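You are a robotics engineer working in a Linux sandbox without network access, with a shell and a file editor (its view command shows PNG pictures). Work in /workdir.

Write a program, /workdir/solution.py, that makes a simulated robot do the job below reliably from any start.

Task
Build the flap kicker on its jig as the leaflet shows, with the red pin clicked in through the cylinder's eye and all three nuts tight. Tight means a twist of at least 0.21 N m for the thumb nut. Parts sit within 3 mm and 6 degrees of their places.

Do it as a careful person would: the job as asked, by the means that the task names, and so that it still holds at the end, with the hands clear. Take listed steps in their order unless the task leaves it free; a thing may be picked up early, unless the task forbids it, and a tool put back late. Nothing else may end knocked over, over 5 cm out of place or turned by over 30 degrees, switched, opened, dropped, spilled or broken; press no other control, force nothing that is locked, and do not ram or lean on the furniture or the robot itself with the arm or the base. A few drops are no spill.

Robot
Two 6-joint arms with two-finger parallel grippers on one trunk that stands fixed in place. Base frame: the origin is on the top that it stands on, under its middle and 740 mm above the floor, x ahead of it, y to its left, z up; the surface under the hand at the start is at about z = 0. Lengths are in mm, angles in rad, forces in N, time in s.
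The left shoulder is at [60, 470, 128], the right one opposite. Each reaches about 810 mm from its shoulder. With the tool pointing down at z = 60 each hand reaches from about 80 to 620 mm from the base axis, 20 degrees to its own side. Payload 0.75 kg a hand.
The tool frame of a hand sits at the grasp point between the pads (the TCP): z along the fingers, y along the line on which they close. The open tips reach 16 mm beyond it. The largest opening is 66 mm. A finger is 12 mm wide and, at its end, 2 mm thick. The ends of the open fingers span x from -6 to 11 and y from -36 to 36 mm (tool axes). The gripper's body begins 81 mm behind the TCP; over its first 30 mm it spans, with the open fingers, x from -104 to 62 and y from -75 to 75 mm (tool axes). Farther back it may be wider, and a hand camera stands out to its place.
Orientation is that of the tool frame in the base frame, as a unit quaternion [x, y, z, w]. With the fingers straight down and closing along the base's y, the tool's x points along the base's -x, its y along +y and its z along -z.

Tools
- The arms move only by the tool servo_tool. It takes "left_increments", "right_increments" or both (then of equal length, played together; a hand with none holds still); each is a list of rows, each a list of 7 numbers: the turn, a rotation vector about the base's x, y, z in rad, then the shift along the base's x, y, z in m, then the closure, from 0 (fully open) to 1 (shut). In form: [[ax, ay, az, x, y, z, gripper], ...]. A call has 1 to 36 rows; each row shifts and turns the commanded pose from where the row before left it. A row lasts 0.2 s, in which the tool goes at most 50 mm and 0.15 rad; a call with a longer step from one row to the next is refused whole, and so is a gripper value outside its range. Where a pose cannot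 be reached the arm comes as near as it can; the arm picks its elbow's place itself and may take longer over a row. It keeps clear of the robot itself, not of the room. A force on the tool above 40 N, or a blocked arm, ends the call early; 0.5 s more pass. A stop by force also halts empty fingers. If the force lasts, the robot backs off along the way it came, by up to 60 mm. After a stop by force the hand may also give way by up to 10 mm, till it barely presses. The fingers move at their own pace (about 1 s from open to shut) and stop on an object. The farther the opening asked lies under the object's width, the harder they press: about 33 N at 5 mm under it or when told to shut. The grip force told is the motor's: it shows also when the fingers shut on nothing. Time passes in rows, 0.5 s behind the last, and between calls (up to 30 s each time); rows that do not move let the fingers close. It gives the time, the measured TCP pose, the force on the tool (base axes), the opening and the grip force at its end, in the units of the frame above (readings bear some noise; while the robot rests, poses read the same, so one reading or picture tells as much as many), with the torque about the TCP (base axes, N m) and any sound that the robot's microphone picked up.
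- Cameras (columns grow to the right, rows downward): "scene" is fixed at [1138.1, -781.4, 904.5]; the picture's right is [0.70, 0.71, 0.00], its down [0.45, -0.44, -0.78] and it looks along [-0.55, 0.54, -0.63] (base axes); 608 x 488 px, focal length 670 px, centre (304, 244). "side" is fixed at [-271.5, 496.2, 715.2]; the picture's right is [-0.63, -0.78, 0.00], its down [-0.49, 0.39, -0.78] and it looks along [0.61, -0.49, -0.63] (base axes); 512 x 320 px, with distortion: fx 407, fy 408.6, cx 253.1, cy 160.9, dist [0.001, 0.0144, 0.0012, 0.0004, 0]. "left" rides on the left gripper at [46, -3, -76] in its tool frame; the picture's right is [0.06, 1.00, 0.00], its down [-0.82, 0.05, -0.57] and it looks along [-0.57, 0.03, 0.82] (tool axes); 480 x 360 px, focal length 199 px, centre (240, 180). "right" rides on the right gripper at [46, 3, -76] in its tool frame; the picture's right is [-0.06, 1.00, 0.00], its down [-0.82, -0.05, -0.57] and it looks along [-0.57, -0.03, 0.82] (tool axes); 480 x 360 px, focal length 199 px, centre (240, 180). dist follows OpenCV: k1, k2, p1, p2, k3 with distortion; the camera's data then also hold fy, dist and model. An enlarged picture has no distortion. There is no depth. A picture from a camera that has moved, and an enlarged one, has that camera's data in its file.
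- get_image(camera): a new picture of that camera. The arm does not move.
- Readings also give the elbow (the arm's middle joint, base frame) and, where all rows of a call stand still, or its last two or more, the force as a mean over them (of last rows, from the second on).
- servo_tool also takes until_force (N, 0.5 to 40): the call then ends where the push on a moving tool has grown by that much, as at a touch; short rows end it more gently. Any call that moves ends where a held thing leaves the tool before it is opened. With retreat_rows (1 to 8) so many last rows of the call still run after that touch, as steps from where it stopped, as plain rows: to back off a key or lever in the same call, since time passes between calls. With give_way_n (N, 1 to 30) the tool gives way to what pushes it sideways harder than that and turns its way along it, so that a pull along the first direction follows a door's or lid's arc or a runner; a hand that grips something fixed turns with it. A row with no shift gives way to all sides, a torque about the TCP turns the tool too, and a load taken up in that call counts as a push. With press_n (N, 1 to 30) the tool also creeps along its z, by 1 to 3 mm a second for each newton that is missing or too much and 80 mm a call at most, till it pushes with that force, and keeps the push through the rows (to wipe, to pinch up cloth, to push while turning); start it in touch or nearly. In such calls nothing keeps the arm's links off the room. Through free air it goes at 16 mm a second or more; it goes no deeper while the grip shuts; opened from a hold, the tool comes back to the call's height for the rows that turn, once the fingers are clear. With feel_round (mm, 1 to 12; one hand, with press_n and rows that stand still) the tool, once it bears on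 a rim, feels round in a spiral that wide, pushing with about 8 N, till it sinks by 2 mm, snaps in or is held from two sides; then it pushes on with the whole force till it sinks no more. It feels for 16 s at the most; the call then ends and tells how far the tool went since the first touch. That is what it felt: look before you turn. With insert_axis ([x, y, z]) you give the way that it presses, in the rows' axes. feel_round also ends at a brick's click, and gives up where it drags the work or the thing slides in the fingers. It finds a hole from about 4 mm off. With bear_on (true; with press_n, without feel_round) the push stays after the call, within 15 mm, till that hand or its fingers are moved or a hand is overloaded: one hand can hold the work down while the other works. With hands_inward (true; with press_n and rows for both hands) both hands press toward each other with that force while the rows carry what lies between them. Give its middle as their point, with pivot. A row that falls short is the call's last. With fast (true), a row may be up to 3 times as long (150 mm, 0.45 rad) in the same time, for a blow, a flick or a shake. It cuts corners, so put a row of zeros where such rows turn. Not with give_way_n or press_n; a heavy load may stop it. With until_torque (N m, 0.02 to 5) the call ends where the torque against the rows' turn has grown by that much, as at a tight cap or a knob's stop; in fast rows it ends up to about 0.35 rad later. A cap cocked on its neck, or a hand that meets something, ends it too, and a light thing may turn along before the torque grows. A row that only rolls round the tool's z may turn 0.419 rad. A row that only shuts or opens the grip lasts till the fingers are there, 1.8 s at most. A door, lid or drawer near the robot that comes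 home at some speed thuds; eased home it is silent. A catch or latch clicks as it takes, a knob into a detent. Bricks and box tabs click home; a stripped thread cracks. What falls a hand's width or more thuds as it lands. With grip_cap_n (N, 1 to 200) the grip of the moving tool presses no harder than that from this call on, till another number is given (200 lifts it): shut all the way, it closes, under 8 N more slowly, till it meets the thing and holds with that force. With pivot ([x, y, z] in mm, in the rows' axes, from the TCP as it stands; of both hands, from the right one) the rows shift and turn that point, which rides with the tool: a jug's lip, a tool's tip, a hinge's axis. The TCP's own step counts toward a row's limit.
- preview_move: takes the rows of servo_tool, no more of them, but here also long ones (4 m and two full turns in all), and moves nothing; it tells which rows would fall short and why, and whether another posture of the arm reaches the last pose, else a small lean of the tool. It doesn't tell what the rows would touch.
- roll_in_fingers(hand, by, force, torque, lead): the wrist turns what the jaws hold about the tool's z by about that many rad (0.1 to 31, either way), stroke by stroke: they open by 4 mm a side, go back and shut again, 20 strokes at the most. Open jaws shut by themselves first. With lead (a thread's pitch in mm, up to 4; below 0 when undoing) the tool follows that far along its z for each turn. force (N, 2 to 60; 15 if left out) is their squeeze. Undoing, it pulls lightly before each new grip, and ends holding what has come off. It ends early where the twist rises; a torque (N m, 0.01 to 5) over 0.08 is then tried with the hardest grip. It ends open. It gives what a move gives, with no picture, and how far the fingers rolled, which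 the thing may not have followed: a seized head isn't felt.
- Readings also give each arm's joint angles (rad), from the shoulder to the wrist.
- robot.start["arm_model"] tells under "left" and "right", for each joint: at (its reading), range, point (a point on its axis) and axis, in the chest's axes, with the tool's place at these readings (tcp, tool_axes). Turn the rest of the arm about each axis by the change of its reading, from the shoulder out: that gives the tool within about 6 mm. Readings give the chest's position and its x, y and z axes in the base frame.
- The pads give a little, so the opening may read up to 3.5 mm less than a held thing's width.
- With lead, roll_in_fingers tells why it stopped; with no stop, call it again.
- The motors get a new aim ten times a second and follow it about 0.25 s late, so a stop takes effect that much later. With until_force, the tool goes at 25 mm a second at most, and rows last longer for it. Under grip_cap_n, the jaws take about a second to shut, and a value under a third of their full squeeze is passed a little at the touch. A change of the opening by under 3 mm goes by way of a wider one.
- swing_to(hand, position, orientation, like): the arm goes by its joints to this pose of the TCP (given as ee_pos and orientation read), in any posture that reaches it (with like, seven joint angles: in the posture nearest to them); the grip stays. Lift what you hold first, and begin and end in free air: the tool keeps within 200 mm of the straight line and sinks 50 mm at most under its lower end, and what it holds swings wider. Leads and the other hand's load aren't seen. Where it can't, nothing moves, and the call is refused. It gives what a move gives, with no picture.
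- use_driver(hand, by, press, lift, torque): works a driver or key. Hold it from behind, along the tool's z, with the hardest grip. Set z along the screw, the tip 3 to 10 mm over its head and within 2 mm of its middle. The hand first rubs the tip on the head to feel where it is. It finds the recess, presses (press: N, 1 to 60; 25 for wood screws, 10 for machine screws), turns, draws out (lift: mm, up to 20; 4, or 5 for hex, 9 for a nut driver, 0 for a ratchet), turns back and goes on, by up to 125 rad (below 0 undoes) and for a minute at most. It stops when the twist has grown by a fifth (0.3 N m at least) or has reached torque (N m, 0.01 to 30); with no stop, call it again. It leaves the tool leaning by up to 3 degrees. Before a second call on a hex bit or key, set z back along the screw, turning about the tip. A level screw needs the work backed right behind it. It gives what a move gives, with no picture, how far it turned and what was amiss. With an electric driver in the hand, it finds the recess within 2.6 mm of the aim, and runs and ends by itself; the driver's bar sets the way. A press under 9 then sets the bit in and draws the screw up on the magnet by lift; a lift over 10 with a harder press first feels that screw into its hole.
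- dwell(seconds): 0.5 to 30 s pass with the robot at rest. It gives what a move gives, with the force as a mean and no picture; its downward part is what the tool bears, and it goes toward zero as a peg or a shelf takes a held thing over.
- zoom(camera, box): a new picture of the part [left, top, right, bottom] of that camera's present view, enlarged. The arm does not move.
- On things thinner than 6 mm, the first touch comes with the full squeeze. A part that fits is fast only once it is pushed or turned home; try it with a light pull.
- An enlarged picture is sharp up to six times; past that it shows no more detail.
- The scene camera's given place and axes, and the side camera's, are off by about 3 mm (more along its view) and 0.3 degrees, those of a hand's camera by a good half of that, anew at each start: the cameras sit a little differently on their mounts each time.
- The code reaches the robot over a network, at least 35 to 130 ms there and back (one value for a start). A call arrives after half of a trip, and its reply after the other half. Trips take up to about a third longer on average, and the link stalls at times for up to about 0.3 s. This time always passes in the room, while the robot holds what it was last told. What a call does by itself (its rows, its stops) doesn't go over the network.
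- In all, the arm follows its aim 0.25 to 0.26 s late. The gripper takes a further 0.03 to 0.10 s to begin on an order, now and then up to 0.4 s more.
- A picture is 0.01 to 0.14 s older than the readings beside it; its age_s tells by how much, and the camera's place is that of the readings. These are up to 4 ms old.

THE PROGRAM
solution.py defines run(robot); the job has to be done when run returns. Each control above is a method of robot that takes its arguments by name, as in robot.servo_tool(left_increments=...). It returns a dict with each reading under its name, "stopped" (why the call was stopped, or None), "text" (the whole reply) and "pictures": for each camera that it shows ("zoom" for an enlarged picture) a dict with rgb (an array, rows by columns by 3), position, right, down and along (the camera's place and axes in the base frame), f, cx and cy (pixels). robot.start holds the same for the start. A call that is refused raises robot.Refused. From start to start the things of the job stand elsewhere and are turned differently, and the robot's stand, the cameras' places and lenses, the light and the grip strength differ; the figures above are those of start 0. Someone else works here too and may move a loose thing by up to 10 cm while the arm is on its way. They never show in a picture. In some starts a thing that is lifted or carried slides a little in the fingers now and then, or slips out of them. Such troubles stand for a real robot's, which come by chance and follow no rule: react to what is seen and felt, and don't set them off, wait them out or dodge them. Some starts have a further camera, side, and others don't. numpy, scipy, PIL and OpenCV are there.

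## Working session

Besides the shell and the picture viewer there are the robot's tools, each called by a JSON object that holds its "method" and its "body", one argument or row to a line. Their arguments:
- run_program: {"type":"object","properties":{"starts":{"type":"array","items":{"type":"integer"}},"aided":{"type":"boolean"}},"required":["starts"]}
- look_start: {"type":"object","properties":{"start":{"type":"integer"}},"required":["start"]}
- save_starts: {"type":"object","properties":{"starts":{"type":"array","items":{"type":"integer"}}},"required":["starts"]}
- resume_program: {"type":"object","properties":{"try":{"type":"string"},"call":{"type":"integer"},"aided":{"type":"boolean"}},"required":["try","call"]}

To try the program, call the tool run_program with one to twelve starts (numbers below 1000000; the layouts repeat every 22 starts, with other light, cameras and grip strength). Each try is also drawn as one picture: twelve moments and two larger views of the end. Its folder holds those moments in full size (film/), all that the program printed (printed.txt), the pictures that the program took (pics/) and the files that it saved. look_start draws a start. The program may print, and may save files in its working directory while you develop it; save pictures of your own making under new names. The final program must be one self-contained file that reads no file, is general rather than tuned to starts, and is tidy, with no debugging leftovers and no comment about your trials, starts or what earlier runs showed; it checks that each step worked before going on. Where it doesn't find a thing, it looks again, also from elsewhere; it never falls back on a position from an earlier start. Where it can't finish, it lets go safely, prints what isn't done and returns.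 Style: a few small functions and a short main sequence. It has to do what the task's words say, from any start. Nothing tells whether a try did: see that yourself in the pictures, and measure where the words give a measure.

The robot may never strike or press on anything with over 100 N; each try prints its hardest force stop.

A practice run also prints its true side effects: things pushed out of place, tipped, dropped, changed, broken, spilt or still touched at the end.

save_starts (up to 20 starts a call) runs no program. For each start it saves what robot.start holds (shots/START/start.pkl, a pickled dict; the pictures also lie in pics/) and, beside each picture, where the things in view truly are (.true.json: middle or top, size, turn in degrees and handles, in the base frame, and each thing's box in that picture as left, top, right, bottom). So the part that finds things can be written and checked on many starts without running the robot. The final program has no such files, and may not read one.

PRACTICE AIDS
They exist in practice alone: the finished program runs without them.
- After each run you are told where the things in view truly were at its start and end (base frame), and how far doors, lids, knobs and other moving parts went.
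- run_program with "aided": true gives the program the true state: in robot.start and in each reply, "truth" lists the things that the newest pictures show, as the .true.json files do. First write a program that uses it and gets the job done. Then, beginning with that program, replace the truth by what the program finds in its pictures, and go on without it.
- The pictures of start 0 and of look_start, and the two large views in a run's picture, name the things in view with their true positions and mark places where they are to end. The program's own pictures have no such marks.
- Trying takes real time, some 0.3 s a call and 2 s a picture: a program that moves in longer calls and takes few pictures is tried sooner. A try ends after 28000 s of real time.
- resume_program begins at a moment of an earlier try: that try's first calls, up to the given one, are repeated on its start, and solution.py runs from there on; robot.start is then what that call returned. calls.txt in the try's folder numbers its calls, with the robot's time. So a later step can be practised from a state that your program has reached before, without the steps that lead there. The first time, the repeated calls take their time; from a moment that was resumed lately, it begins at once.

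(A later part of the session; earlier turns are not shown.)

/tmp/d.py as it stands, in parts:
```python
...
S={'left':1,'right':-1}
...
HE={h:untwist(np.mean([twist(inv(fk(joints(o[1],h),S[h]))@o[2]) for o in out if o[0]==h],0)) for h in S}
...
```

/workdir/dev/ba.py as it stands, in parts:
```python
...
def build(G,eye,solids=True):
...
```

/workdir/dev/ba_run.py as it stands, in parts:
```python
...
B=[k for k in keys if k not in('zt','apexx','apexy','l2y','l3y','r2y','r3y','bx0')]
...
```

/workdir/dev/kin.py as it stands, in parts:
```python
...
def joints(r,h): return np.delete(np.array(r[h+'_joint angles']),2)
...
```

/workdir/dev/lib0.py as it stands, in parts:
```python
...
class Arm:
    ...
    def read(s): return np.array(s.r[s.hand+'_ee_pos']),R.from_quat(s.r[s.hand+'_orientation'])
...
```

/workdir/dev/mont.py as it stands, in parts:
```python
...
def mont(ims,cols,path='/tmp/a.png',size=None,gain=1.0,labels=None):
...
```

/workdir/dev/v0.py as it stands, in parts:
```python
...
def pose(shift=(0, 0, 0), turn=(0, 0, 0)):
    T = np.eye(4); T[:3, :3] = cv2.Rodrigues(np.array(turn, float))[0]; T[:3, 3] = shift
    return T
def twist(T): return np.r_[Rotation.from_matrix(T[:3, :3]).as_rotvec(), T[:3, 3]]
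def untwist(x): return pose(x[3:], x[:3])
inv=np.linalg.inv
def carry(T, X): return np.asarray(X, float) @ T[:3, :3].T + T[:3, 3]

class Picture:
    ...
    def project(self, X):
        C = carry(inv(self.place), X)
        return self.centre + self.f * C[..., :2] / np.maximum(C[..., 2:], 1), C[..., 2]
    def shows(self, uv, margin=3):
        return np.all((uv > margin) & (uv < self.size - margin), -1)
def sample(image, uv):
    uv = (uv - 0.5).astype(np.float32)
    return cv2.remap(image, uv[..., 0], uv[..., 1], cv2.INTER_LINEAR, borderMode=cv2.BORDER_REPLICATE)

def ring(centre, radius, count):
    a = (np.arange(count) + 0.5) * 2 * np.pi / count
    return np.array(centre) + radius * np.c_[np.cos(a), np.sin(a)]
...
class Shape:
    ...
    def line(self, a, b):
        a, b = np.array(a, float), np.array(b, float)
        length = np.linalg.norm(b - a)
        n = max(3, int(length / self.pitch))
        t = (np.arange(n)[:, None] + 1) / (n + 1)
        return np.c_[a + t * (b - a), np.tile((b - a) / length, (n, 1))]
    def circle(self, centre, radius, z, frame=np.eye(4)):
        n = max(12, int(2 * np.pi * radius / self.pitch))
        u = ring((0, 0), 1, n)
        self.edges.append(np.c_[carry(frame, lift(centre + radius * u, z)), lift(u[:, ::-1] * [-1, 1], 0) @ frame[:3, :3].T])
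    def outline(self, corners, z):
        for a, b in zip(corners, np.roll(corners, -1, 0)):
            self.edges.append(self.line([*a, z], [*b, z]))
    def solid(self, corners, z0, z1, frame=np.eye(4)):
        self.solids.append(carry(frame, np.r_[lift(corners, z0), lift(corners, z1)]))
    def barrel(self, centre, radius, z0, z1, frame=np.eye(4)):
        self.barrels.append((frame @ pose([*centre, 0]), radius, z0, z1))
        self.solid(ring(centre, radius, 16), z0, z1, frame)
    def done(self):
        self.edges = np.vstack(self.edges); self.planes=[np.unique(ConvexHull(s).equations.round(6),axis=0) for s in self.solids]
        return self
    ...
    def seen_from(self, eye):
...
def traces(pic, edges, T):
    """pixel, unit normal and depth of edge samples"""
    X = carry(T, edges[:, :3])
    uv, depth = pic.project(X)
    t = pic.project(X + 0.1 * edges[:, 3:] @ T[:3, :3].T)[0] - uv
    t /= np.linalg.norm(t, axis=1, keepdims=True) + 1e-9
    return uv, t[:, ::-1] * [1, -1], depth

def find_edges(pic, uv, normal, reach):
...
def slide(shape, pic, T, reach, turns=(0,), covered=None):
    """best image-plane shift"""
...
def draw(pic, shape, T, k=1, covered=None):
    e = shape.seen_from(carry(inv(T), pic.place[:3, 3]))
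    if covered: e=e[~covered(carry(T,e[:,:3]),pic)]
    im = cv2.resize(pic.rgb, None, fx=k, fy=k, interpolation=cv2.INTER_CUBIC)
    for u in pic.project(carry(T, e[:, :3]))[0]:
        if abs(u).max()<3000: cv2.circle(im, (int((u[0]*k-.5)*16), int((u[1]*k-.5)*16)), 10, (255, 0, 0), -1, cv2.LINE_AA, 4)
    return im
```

View /tmp/a.png

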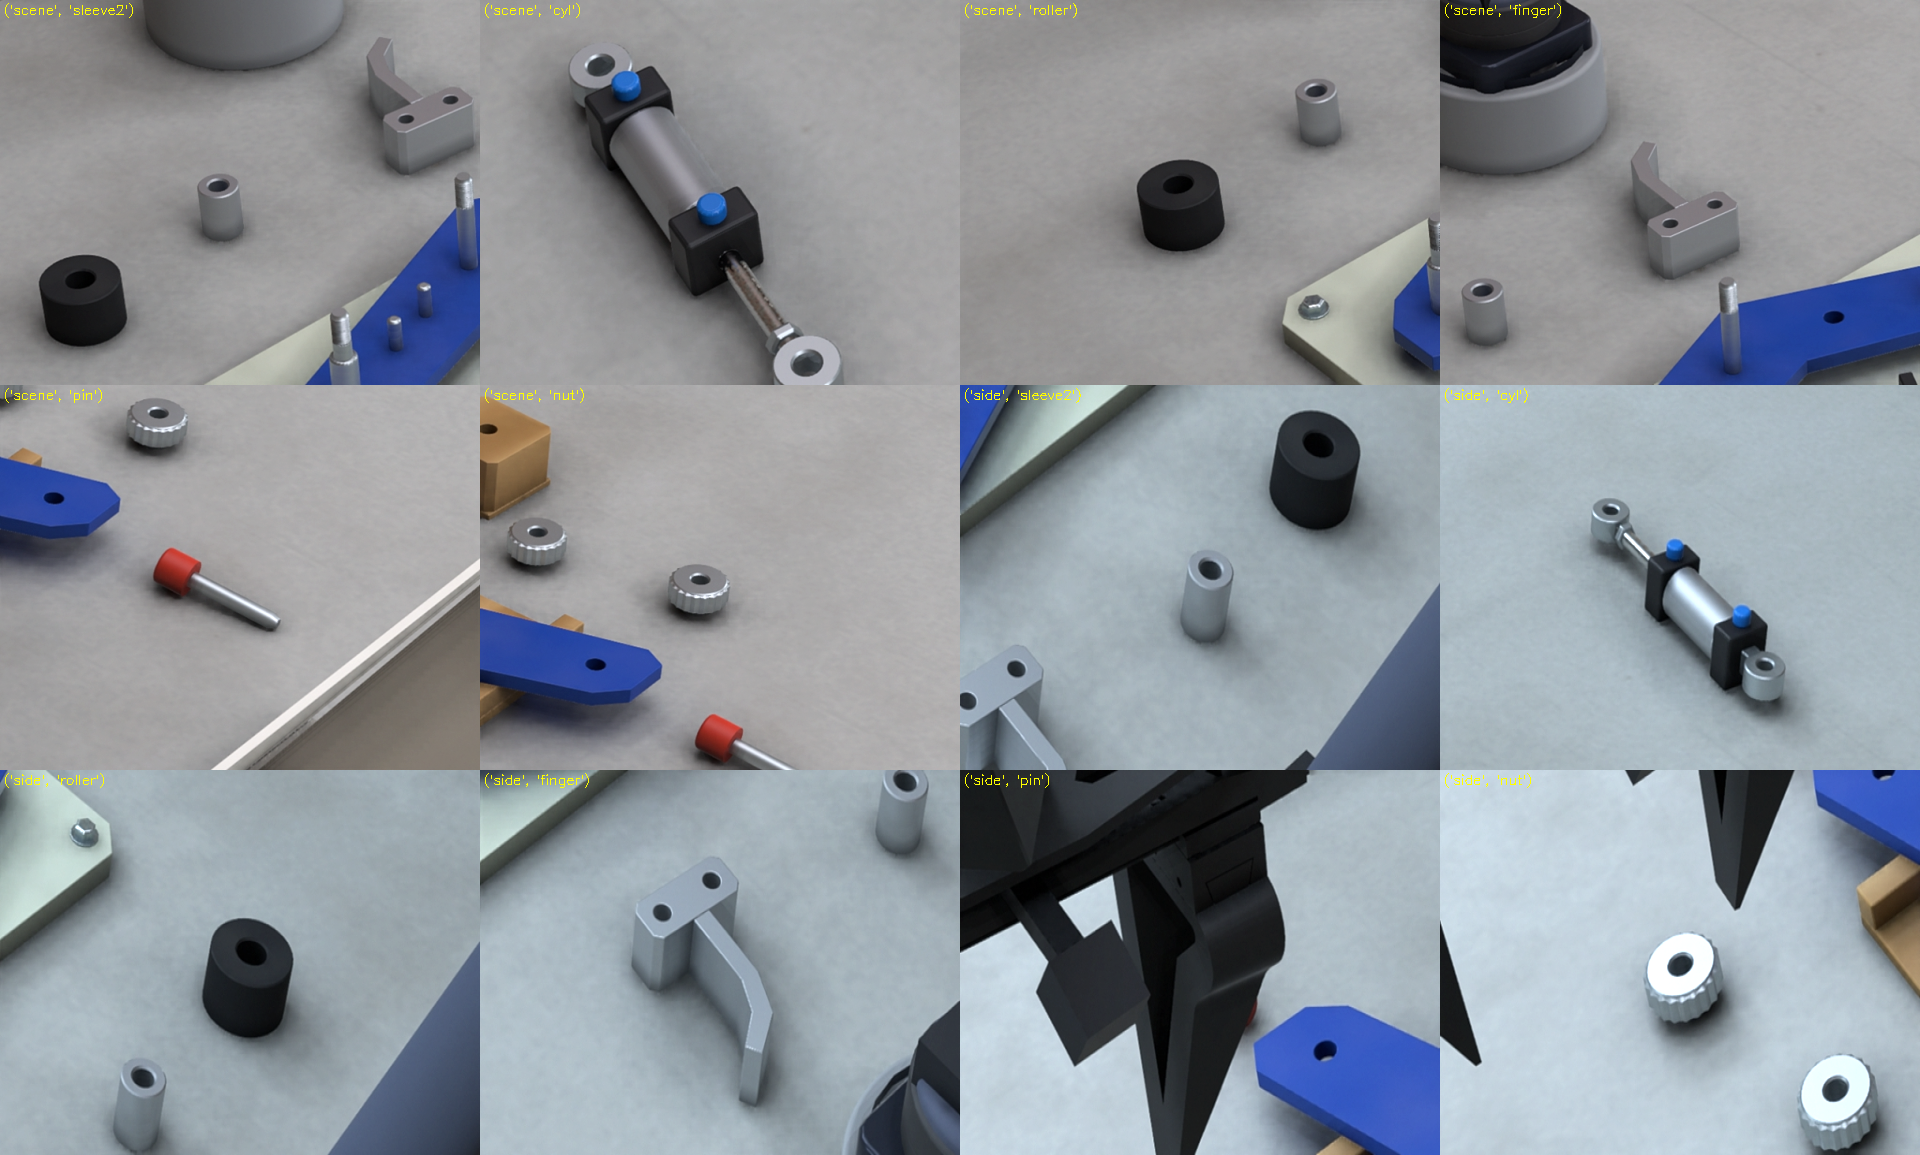

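```bash
cd /workdir; export OMP_NUM_THREADS=1; cat > /tmp/a.py <<'E'
import sys; sys.path.insert(0,'/workdir/dev'); sys.path.insert(0,'/tmp')
import d
from d import *
def f(x):
    J=pose(x[:3],(0,0,x[3])); r=[]
    for h,rd,place,T,C,q,Tc in out:
        p=x[4:].reshape(2,-1)[0 if h=='left' else 1]; qq=joints(rd,h)
        cam=fk(qq+p[6:],S[h])@HE[h]@untwist(p[:6])
        true=J@inv(T)@place
        A=true@inv(HE[h]); B=cam@inv(HE[h])
        r.append(np.r_[np.degrees(Rotation.from_matrix(A[:3,:3]@B[:3,:3].T).as_rotvec()),A[:3,3]-B[:3,3]])
    r=np.array(r)
    return np.r_[(r/[.15,.15,.15,.6,.6,.6]).ravel(),x[4:]/np.tile(np.r_[[.005]*3,[2]*3,[.05]*6],2),x[2]/0.01]
s=least_squares(f,np.r_[251,-50,0,0,np.zeros(24)],x_scale='jac',loss='soft_l1',max_nfev=30)
print(s.x[:4]); P=s.x[4:].reshape(2,-1)
for p in P: print(np.degrees(p[:3]),p[3:6],np.degrees(p[6:]))
pickle.dump(({h:(HE[h]@untwist(p[:6]),p[6:]) for h,p in zip(S,P)},pose(s.x[:3],(0,0,s.x[3]))),open('/workdir/dev/cal0.pkl','wb'))
E
time python3 /tmp/a.py; cat dev/ba_run.py | tail -12
```

```text
left [-0.4917, -0.4616, 1.4593, 46.1847, -2.1693, -76.0382] [0.04 0.06 0.05] [0.45 0.34 0.36]
left [0.06 0.05 0.04] [0.39 0.33 0.19]
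right [-0.4698, -0.4993, 1.5753, 47.3989, 2.632, -75.753] [0.06 0.07 0.07] [0.7  1.01 0.39]
right [0.05 0.07 0.05] [0.7  1.   0.35]
[256.87 -45.54  -0.     0.01]
[ 0.27  0.   -0.01] [-0.26  0.68  4.32] [ 0.45  0.17 -0.13 -3.82  1.2   1.6 ]
[0.23 0.07 0.  ] [ 1.5  -0.27 -2.22] [-0.02  0.15 -0.66  2.57 -1.88 -2.18]
    for j,key in enumerate(free): G[key]+=x[j]
    for k,v in enumerate(views): v['T']=v['T']@se3(x[len(free)+6*k:][:6])
    return np.round(rs,2),np.sqrt(np.diag(np.linalg.inv(H)))
A=['a1','a2','w1','w2','l1','l2','ch']
show([(0,0),(0,1),(0,2),(2,1),(2,2),(8,1)],G)
if len(sys.argv)>1: sys.exit()
for reach in (5,4,3): rs,_=step(reach,[])
B=[k for k in keys if k not in('zt','apexx','apexy','l2y','l3y','r2y','r3y','bx0')]
for reach in (3,3,2,2,1.5,1.5,1,1,.7,.7,.7): rs,sd=step(reach,[k for k in B if k!='bx0']+['bx0'] ); print(reach,rs)
print({k:round(float(v),2) for k,v in G.items()})
pickle.dump((G,[v['T'] for v in views]),open('/workdir/dev/ba_out.pkl','wb'))
show([(0,0),(0,1),(0,2),(2,1),(2,2),(8,1)],G)
real	0m13.167s
user	0m12.484s
sys	0m0.505s
```

```bash
cd /workdir; export OMP_NUM_THREADS=1; cat > dev/meas.py <<'E'
import sys; sys.path.insert(0,'/workdir/dev')
from v0 import *; from kin import *; from mont import mont
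import pickle
np.set_printoptions(precision=2,suppress=True,linewidth=200)
S={'left':1,'right':-1}
CAL,J0=pickle.load(open('/workdir/dev/cal0.pkl','rb'))
L=pickle.load(open('/workdir/runs/007_start0/log.pkl','rb'))
def handpic(i,zoom=True):
    tag,r,f,z=L[i]; h='right' if i<10 else 'left'
    return Picture(z if zoom else f,fk(joints(r,h)+CAL[h][1],S[h])@CAL[h][0])
F,_,_=pickle.load(open('/workdir/runs/009_start0/log.pkl','rb'))
G,Ts=pickle.load(open('/workdir/dev/ba_out.pkl','rb'))
def fixpic(cam,name):
    T=Ts[0 if cam=='scene' else 1]
    A=J0@T; B=J0@inv(T); want=np.array(F[cam,name]['position'])
    return Picture(F[cam,name],A if np.linalg.norm(A[:3,3]-want)<np.linalg.norm(B[:3,3]-want) else B)
def ortho(pic,T,z,half,k):
    xs=np.arange(-half[0],half[0],1/k)+.5/k; ys=np.arange(half[1],-half[1],-1/k)-.5/k
    X=np.stack([*np.meshgrid(xs,ys),np.full((len(ys),len(xs)),z)],-1)
    im=sample(pic.rgb,pic.project(carry(T,X))[0]).copy()
    for x in range(-int(half[0])//10*10+10,int(half[0]),10):
        for y in range(-int(half[1])//10*10+10,int(half[1]),10):
            cv2.drawMarker(im,(int((x+half[0])*k),int((half[1]-y)*k)),(255,0,0) if x and y else (255,255,0),0,5)
    return im
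E
cat > /tmp/a.py <<'E'
exec(open('/workdir/dev/meas.py').read())
T=pose([128,-6,0],(0,0,np.radians(-96)))
ims=[ortho(p,T,25,(30,45),10) for p in (handpic(8),handpic(9),fixpic('side','finger'))]
mont(ims,3,gain=1.2)
T=pose([514,-401,0],(0,0,np.radians(169)))
ims=[ortho(p,T,z,(95,22),10) for p,z in ((handpic(4,0),28),(handpic(5),28),(fixpic('scene','cyl'),28))]
mont(ims,1,'/tmp/b.png',gain=1.2)
E
python3 /tmp/a.py
```

```text
(no output)
```

View /tmp/a.png

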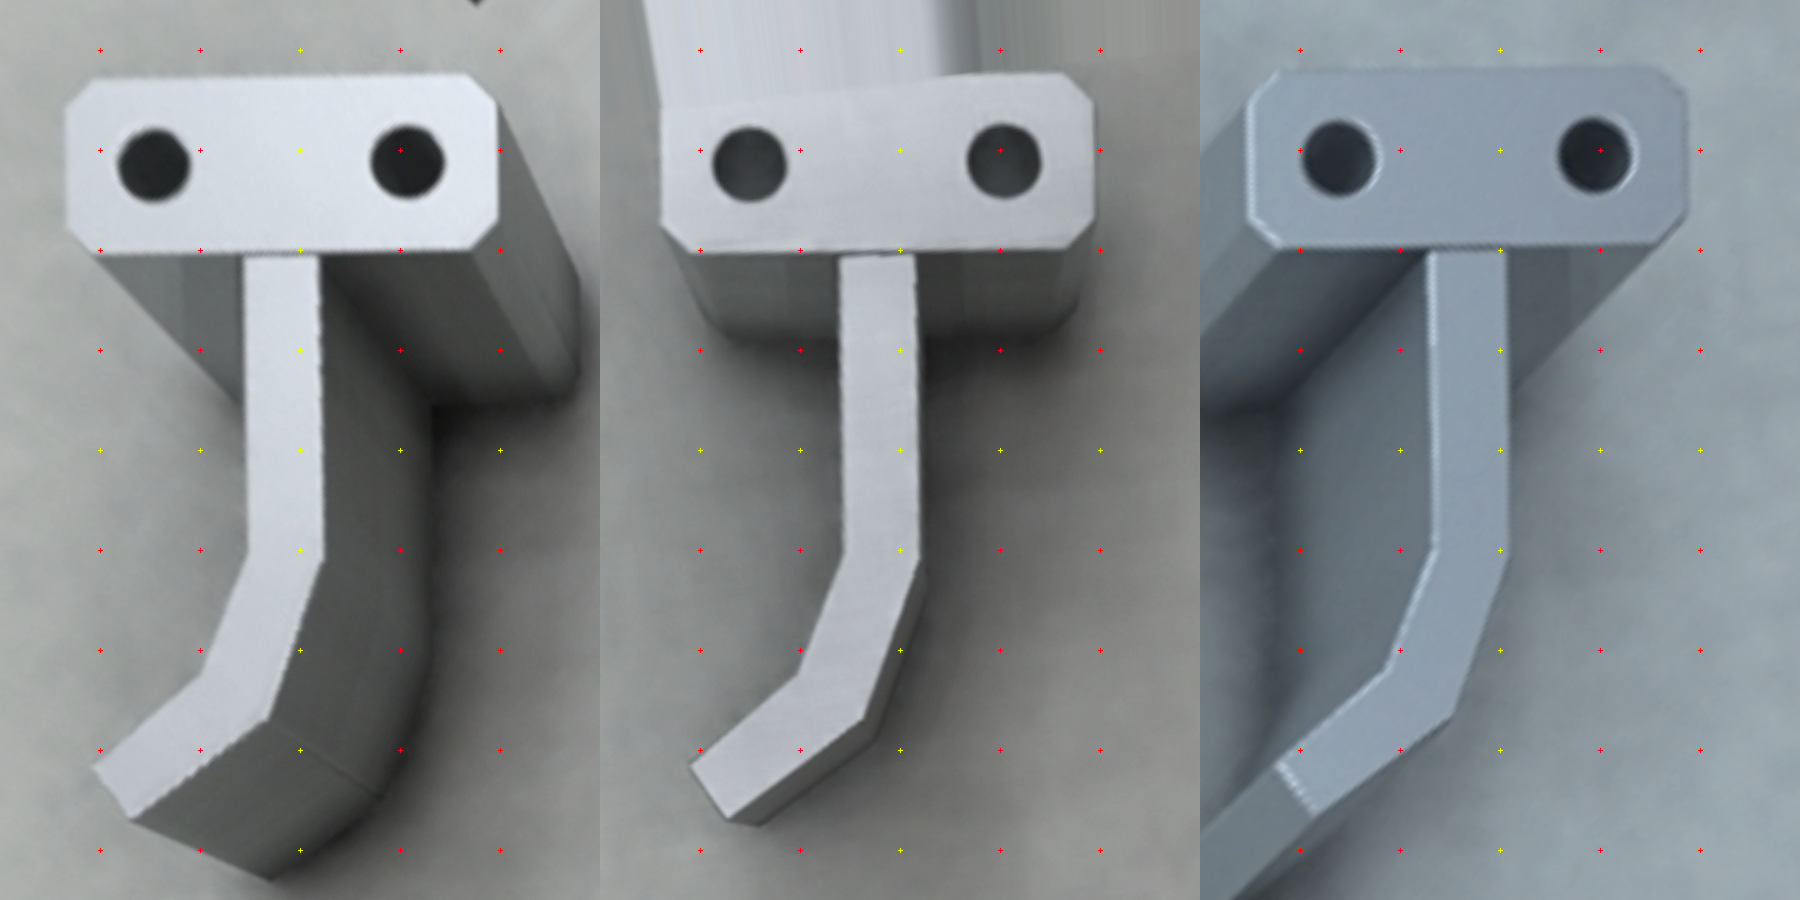

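View /tmp/b.png

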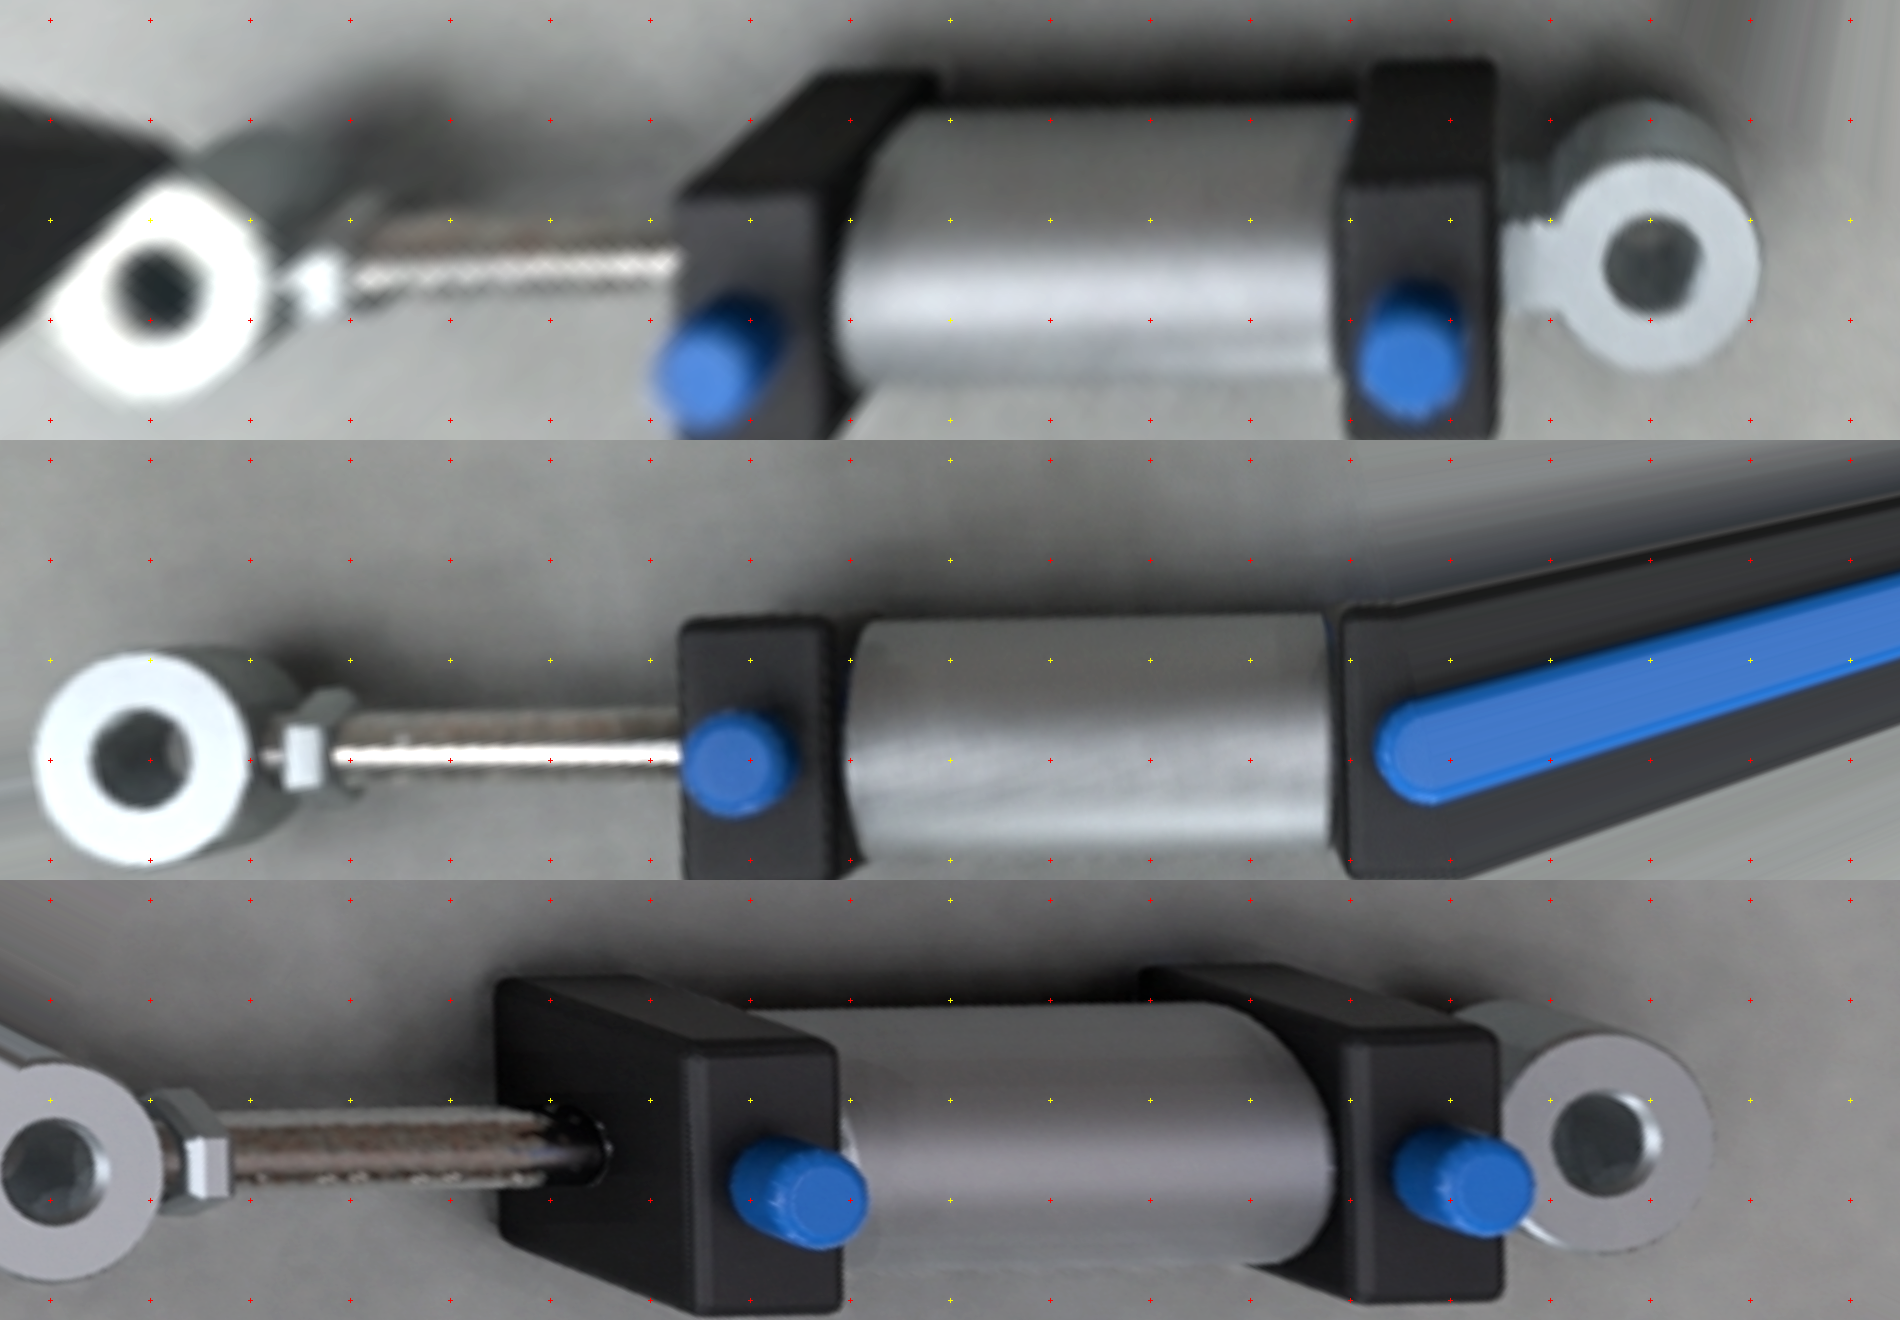

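```bash
cd /workdir; export OMP_NUM_THREADS=1; cat > dev/meas2.py <<'E'
exec(open('/workdir/dev/meas.py').read())
from scipy.spatial import cKDTree
def ns(G): return type('g',(),G)
ALONG_X=pose(turn=(0,np.pi/2,0))
def rect(x0,x1,w,c=0):
    if not c: return np.array([(x0,-w),(x1,-w),(x1,w),(x0,w)],float)
    return np.array([(x0+c,-w),(x1-c,-w),(x1,c-w),(x1,w-c),(x1-c,w),(x0+c,w),(x0,w-c),(x0,c-w)],float)
def sleeve(G):
    g=ns(G); s=Shape(1); s.barrel((0,0),g.r,0.6,g.h-.6); s.circle((0,0),g.rt,g.h); s.circle((0,0),g.ri,g.hi); s.circle((0,0),g.r,g.z0); return s.done()
def bush(G):
    g=ns(G); s=Shape(1); s.barrel((0,0),g.r,g.z0,g.z1); s.circle((0,0),g.r,g.z1); s.circle((0,0),g.r,g.z0); s.barrel((0,0),g.rs,g.z1,g.z2); s.circle((0,0),g.rs,g.z2); s.circle((0,0),g.rt,g.h); s.circle((0,0),g.ri,g.h); return s.done()
def nut(G):
    g=ns(G); s=Shape(1); s.solid(ring((0,0),13,16),5,g.h); s.circle((0,0),g.rt,g.h); s.circle((0,0),g.ri,g.hi); return s.done()
def cyl(G):
    g=ns(G); s=Shape(1.5); A=pose((0,0,g.za))@ALONG_X
    for x in (0,g.L):
        s.barrel((x,0),g.re,g.e0,g.e1); s.circle((x,0),g.re,g.e1); s.circle((x,0),g.ri if x else g.ri0,g.e1-.5)
    for a,b,p in ((g.a0,g.a1,g.pa),(g.b0,g.b1,g.pb)):
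        s.solid(rect(a,b,g.w),0,g.h); 
        s.outline(rect(a,b,g.w),g.h-.5); s.outline(rect(a,b,g.w),.5)
        for c in rect(a+.4,b-.4,g.w-.4): s.edges.append(s.line([*c,1],[*c,g.h-1]))
        s.barrel((p,0),g.rp,g.h,g.hp); s.circle((p,0),g.rp,g.hp)
    s.barrel((0,0),g.rb,g.a1,g.b0,A); s.barrel((0,0),g.rr,20,g.a0,A)
    return s.done()
def pin(G):
    g=ns(G); s=Shape(1); A=pose((0,0,g.z))@pose(turn=(0,np.pi/2+g.t,0))
    s.barrel((0,0),g.r,-g.h+1,-.5,A); s.circle((0,0),g.r-.3,0,A); s.circle((0,0),g.r-.5,-g.h,A); s.barrel((0,0),g.rs,0,g.l,A); s.circle((0,0),g.rt,g.lt,A); return s.done()
def finger(G):
    g=ns(G); s=Shape(1); B=rect(-g.l,g.l,g.w,g.c); P=np.array([(-g.t,-g.w),(-g.t,g.y1),(g.x2,g.y2),(g.x3,g.y3),(g.x4,g.y4),(g.x5,g.y5),(g.t,g.y6),(g.t,-g.w)])
    s.outline(B,25); s.outline(P,g.hb); s.solid(B,0,25)
    for k in range(3): s.solid(P[[k,k+1,6-k,7-k]],0,g.hb)
    for x in (-g.d,g.d): s.circle((x,0),g.r,25)
    return s.done()
def pfit(build,G,free,pics,T,reaches=(3,2,1,1,.6,.6,.4,.4,.3),coarse=8):
    Ts=[slide(build(G),p,T,coarse)[0] for p in pics]; base=[t.copy() for t in Ts]; G0=dict(G)
    for it,reach in enumerate(reaches):
        fr=free if it>1 else []; n=len(fr); rows=[]; res=[]
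        sh=build(G); shs=[build({**G,k:G[k]+(.01 if k!='t' or build!=pin else 1e-3)}) for k in fr]
        for j,(p,U) in enumerate(zip(pics,Ts)):
            eye=carry(inv(U),p.place[:3,3]); e=sh.seen_from(eye); uv,nn,z=traces(p,e,U); k=p.shows(uv); e,uv,nn,z=e[k],uv[k],nn[k],z[k]
            px=max(1.5,reach*p.f/np.median(z)); gap,st=find_edges(p,uv,nn,px)
            J=np.zeros((len(uv),n+6*len(pics)))
            for i,s2 in enumerate(shs):
                e2=s2.seen_from(eye); d,ix=cKDTree(np.c_[e2[:,:3],e2[:,3:]*3]).query(np.c_[e[:,:3],e[:,3:]*3])
                J[:,i]=np.sum((p.project(carry(U,e2[ix,:3]))[0]-uv)*nn,1)/(.01 if fr[i]!='t' or build!=pin else 1e-3)*(d<.1)
            for i in range(6):
                J[:,n+6*j+i]=np.sum((p.project(carry(U@untwist(np.eye(6)[i]*1e-4),e[:,:3]))[0]-uv)*nn,1)/1e-4
            w=np.clip(st/4-.4,0,1)/(1+(gap/(px/2))**2)/(px/2); rows.append(J*w[:,None]); res.append(gap*w)
        J=np.vstack(rows); r=np.concatenate(res)
        pr=np.r_[[1/2]*n,np.tile([1/.003,1/.003,1/.05,1/3,1/3,1/.3],len(pics))]*3
        off=np.r_[[G[k]-G0[k] for k in fr],np.concatenate([twist(inv(T)@U) for U in Ts])]
        x=np.linalg.solve(J.T@J+np.diag(pr**2),J.T@r-pr**2*off)
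        for i,k in enumerate(fr): G[k]+=x[i]
        Ts=[U@untwist(x[n+6*j:][:6]) for j,U in enumerate(Ts)]
    print(build.__name__,{k:round(float(v),2) for k,v in G.items()}); print('  ',[U[:3,3].round(1).tolist() for U in Ts])
    return [cv2.resize(draw(p,build(G),U),(480,360)) for p,U in zip(pics,Ts)]
Z=lambda x,y,a=0: pose([x,y,0],(0,0,np.radians(a)))
ims=[]
ims+=pfit(sleeve,dict(r=9,h=26,rt=8.6,ri=4.6,hi=25.5,z0=0.3),['r','rt','ri','z0'],[handpic(0),handpic(1),fixpic('side','sleeve2')][:2],Z(448,-145))
ims+=pfit(sleeve,dict(r=17,h=25,rt=16.4,ri=6.6,hi=24.5,z0=0.3),['r','rt','ri','z0'],[handpic(6),handpic(7)],Z(146,-204))
ims+=pfit(bush,dict(r=17,z0=7,z1=33,z2=38,rs=10,rt=8.5,h=40,ri=6),['r','z0','z1','z2','rs','rt','ri'],[handpic(2),handpic(3)],Z(495,-140))
ims+=pfit(nut,dict(h=17,rt=12.7,ri=4.3,hi=16.5),['rt','ri'],[handpic(12),handpic(13)],Z(398,325))
G=dict(L=152.4,za=14,re=11,e0=8,e1=20,ri=5,ri0=5,a0=57,a1=73,b0=121,b1=137,pa=65,pb=129,w=14,h=28,rp=5,hp=34,rb=12.5,rr=4)
ims+=pfit(cyl,G,[k for k in G if k not in('h',)],[handpic(4),handpic(5),fixpic('scene','cyl'),fixpic('side','cyl')],Z(514,-401,169.5)@pose((-80,-8,0)))
G=dict(z=8.5,t=.12,r=9,h=17,rs=4,l=38,rt=2.2,lt=45)
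ims+=pfit(pin,G,list(G),[handpic(10),handpic(11),fixpic('scene','pin')],Z(502,240,10)@pose((-14,0,0)),coarse=15)
G=dict(l=21.8,w=8.8,c=3,t=3.8,y1=-39,x2=-8.6,y2=-51,x3=-19.4,y3=-60.2,x4=-15.7,y4=-65.4,x5=-1.8,y5=-55.5,y6=-39.7,hb=24.8,d=12.7,r=3.65)
ims+=pfit(finger,G,list(G),[handpic(8),handpic(9),fixpic('side','finger'),fixpic('scene','finger')],Z(128,-6,-95.3)@pose((-2,28.6,0)))
mont(ims,4,gain=1.2)
E
python3 dev/meas2.py
```

```text
sleeve {'r': 9.52, 'h': 26.0, 'rt': 8.96, 'ri': 4.55, 'hi': 25.5, 'z0': 0.67}
   [[451.9, -137.2, 0.1], [451.3, -137.7, -0.0]]
sleeve {'r': 17.91, 'h': 25.0, 'rt': 17.45, 'ri': 6.46, 'hi': 24.5, 'z0': 0.81}
   [[151.8, -200.9, 0.0], [151.0, -200.9, 0.1]]
bush {'r': 17.13, 'z0': 6.99, 'z1': 32.95, 'z2': 38.35, 'rs': 10.06, 'rt': 8.59, 'h': 40.0, 'ri': 5.84}
   [[499.9, -131.5, 0.0], [499.7, -131.2, 0.1]]
nut {'h': 17.0, 'rt': 12.85, 'ri': 4.3, 'hi': 16.5}
   [[396.0, 331.4, -0.0], [396.5, 331.5, -0.0]]
cyl {'L': 152.72, 'za': 14.08, 're': 11.07, 'e0': 8.0, 'e1': 20.18, 'ri': 5.0, 'ri0': 5.0, 'a0': 55.66, 'a1': 72.29, 'b0': 120.81, 'b1': 136.72, 'pa': 64.09, 'pb': 128.97, 'w': 13.57, 'h': 28.0, 'rp': 4.91, 'hp': 34.46, 'rb': 12.82, 'rr': 3.75}
   [[597.8, -406.5, 0.0], [597.2, -406.6, 0.1], [595.2, -407.5, -0.0], [595.1, -407.8, 0.0]]
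pin {'z': 10.2, 't': 0.11, 'r': 8.86, 'h': 15.72, 'rs': 3.93, 'l': 38.0, 'rt': 1.9, 'lt': 45.67}
   [[486.0, 245.0, -0.1], [485.8, 244.6, 0.0], [486.6, 244.1, 0.1]]
finger {'l': 21.69, 'w': 8.76, 'c': 2.9, 't': 3.87, 'y1': -39.06, 'x2': -8.65, 'y2': -50.94, 'x3': -19.53, 'y3': -60.09, 'x4': -15.75, 'y4': -65.48, 'x5': -1.98, 'y5': -55.53, 'y6': -39.34, 'hb': 25.2, 'd': 12.71, 'r': 3.58}
   [[156.7, -7.1, -0.1], [156.8, -6.7, -0.0], [157.4, -5.5, 0.0], [156.3, -5.3, 0.0]]
```

View /tmp/a.png

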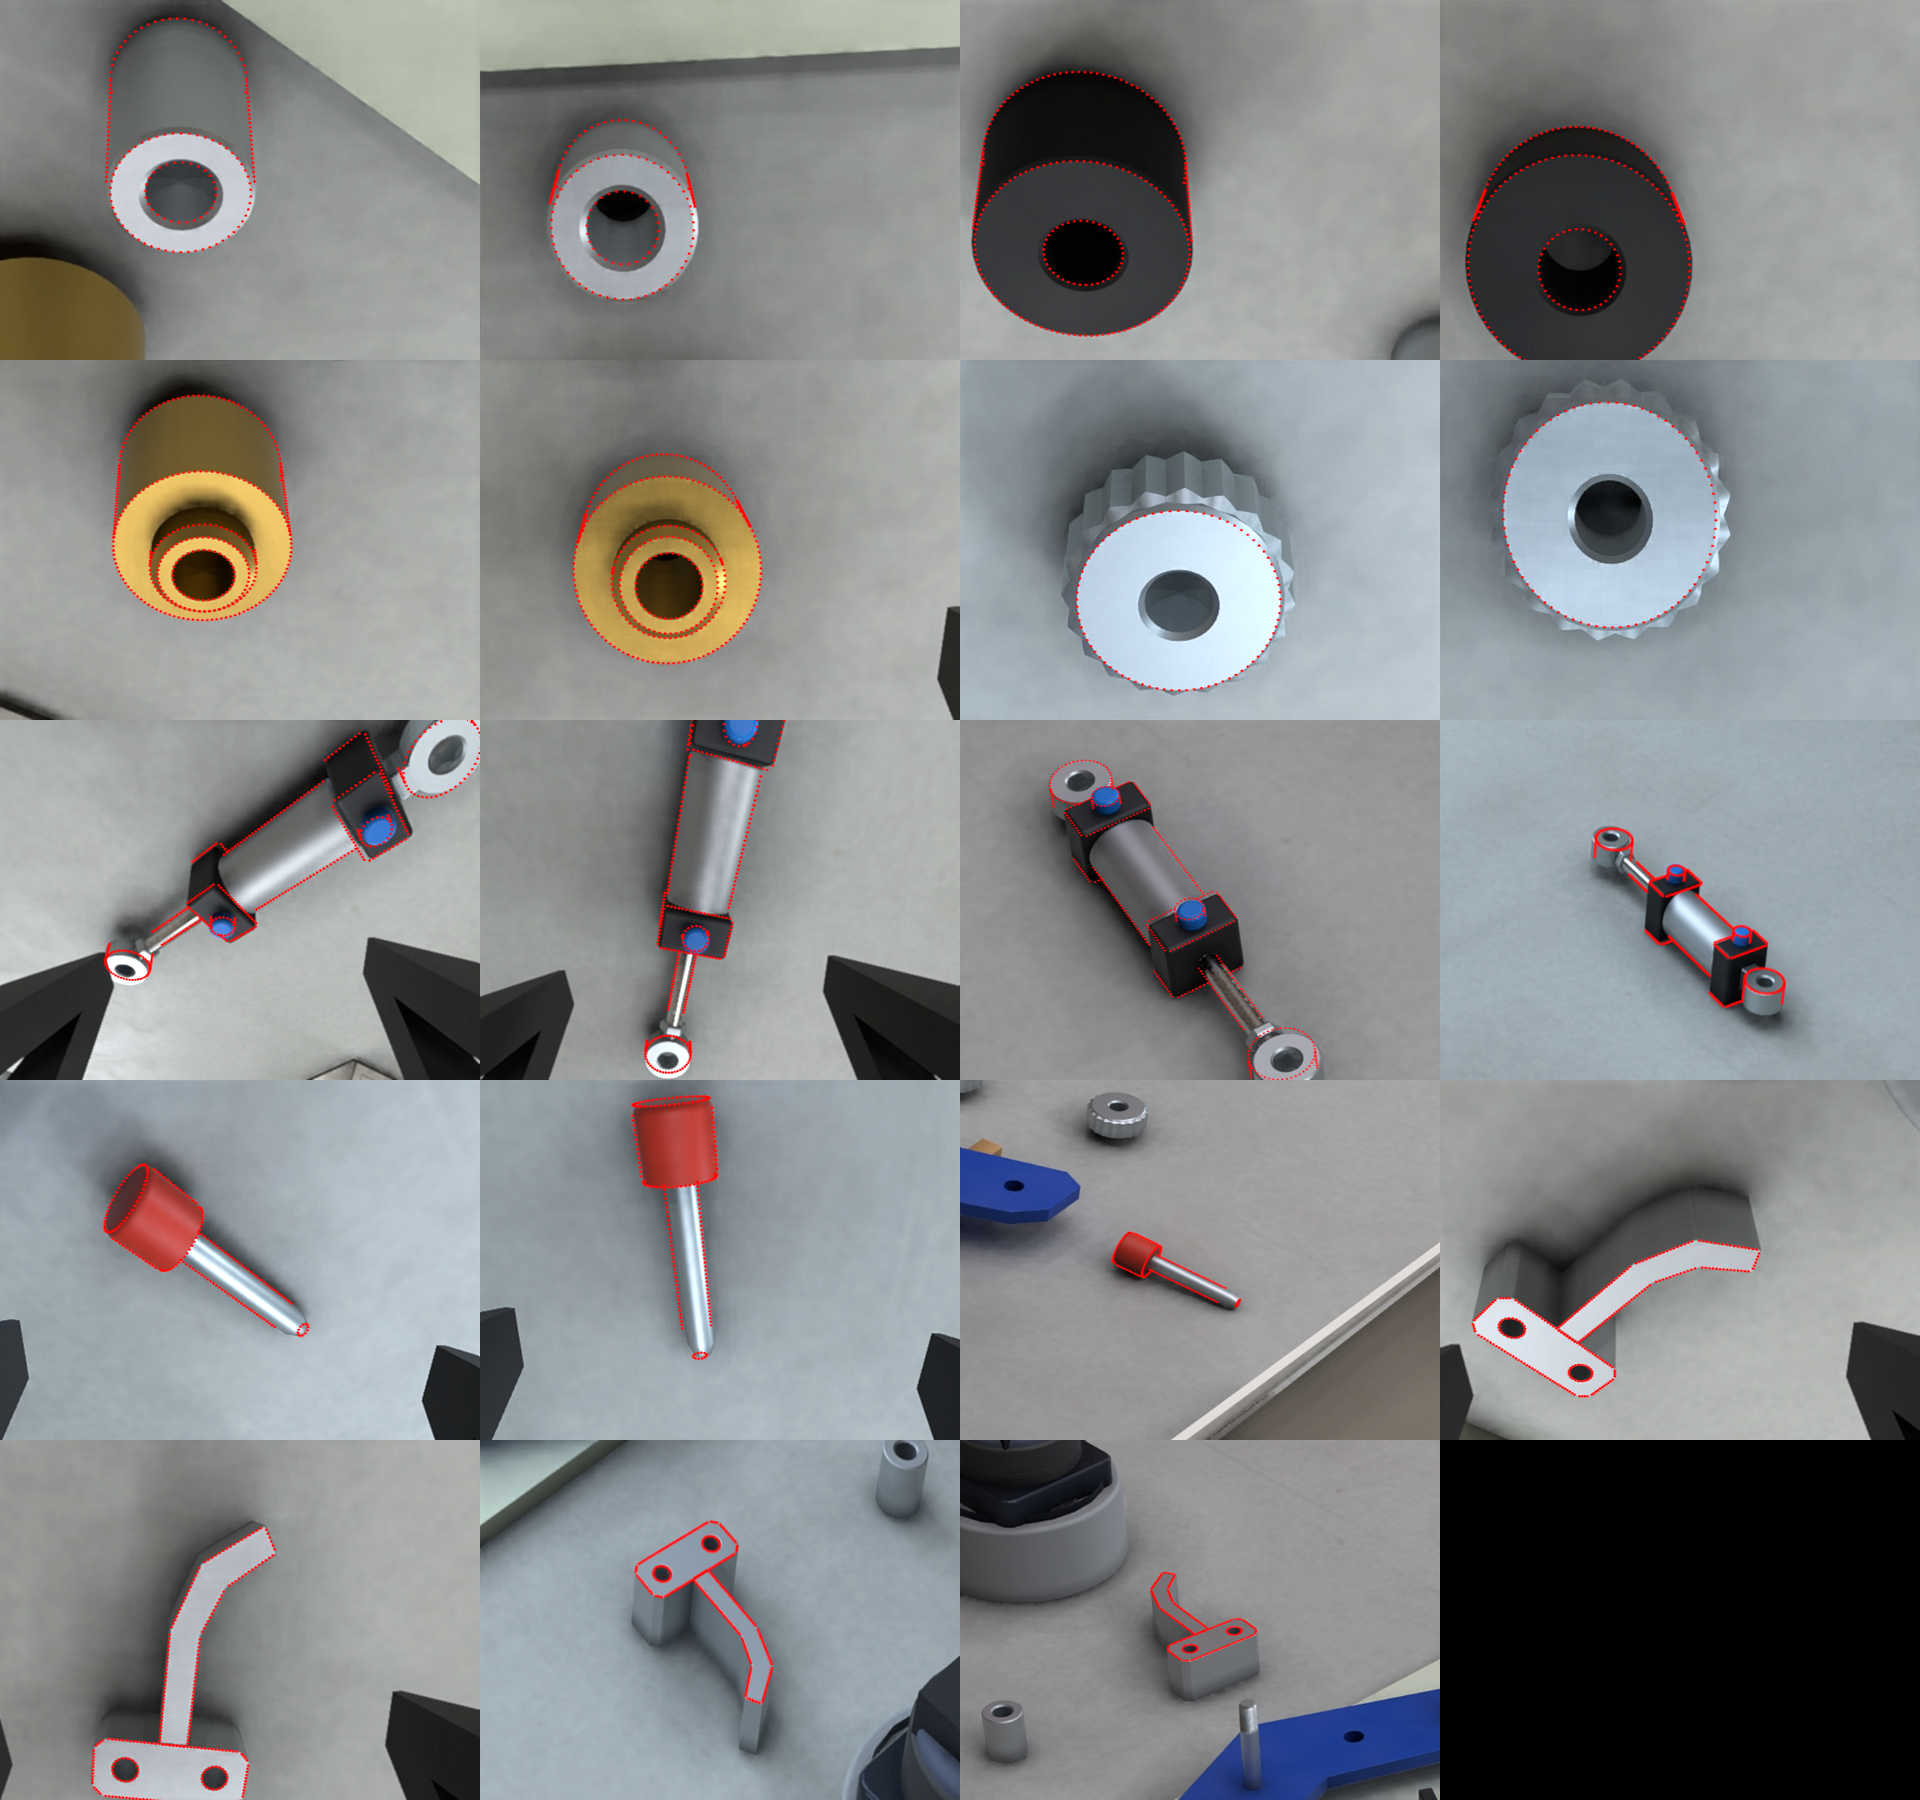

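```bash
cd /workdir
cat > /tmp/a.py <<'E'
exec(open('/workdir/dev/meas.py').read())
Z,O=pickle.load(open('runs/010_start0/log.pkl','rb'))
for o in O: print([type(x) if not isinstance(x,(float,str,int)) else x for x in o])
E
python3 /tmp/a.py; cat runs/010_start0/solution.py
```

```text
[<class 'dict'>, <class 'dict'>, <class 'dict'>]
[<class 'dict'>, <class 'dict'>, <class 'dict'>]
[<class 'dict'>, <class 'dict'>, <class 'dict'>]
[<class 'dict'>, <class 'dict'>, <class 'dict'>]
[<class 'dict'>, <class 'dict'>, <class 'dict'>]
import sys; sys.path.insert(0,'/workdir/dev')
from lib0 import *
from kin import *
def run(robot):
    L,a=Arm(robot,'left'),Arm(robot,'right')
    sc=robot.start['pictures']['scene']; log=[]
    p=np.array([400,-300,200.]); v=p-sc['position']; yaw=np.arctan2(v[1],v[0]); el=np.arcsin(-v[2]/np.linalg.norm(v))
    base=R.from_euler('z',yaw)*R.from_euler('y',el)
    for k,(y,g) in enumerate(((np.pi,0),(-np.pi/2,0),(-np.pi/2,0.7))):
        q=base*R.from_euler('z',y)*DOWN
        if k<2: a.swing(p,q)
        r=a.go(p,q,g=g,hold=8)
        log.append((r,zoom_at(robot,'scene',proj(sc,p+q.apply([0,0,-80])),3.5,608,488),zoom_at(robot,'scene',proj(sc,p+q.apply([0,0,-25])),6,608,488)))
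    a.swing([350,-300,200],ori(0.5,0))
    own=[]
    for g in (0,0.25,0.5,0.75,1):
        r=a.go(a.p,g=g,hold=8); print(g,r['right_gripper_width'],r['right_grasp_force'])
        f=robot.get_image(camera='right'); print(list(f))
        own.append((r,f['pictures']['right'],zoom_at(robot,'right',[240,170],2.5)))
    pickle.dump((log,own),open('log.pkl','wb'))
```

```bash
cd /workdir; cat > /tmp/a.py <<'E'
exec(open('/workdir/dev/meas.py').read())
Z,O=pickle.load(open('runs/010_start0/log.pkl','rb'))
ims=[o[1]['rgb'] for o in O[:4]]+[o[2]['rgb'] for o in O[:4]]
ims=[(255*(cv2.resize(i,None,fx=2,fy=2,interpolation=cv2.INTER_CUBIC)/255)**.55).astype(np.uint8) for i in ims]
for im in ims:
    for x in range(0,960,100):
        for y in range(0,720,100): cv2.drawMarker(im,(x,y),(255,0,0),0,5)
mont([ims[0],ims[2],ims[4],ims[6]],2)
print([o[0]['right_gripper_width'] for o in O])
E
python3 /tmp/a.py
```

```text
[66.0, 50.0, 32.8, 16.8, 0.1]
```

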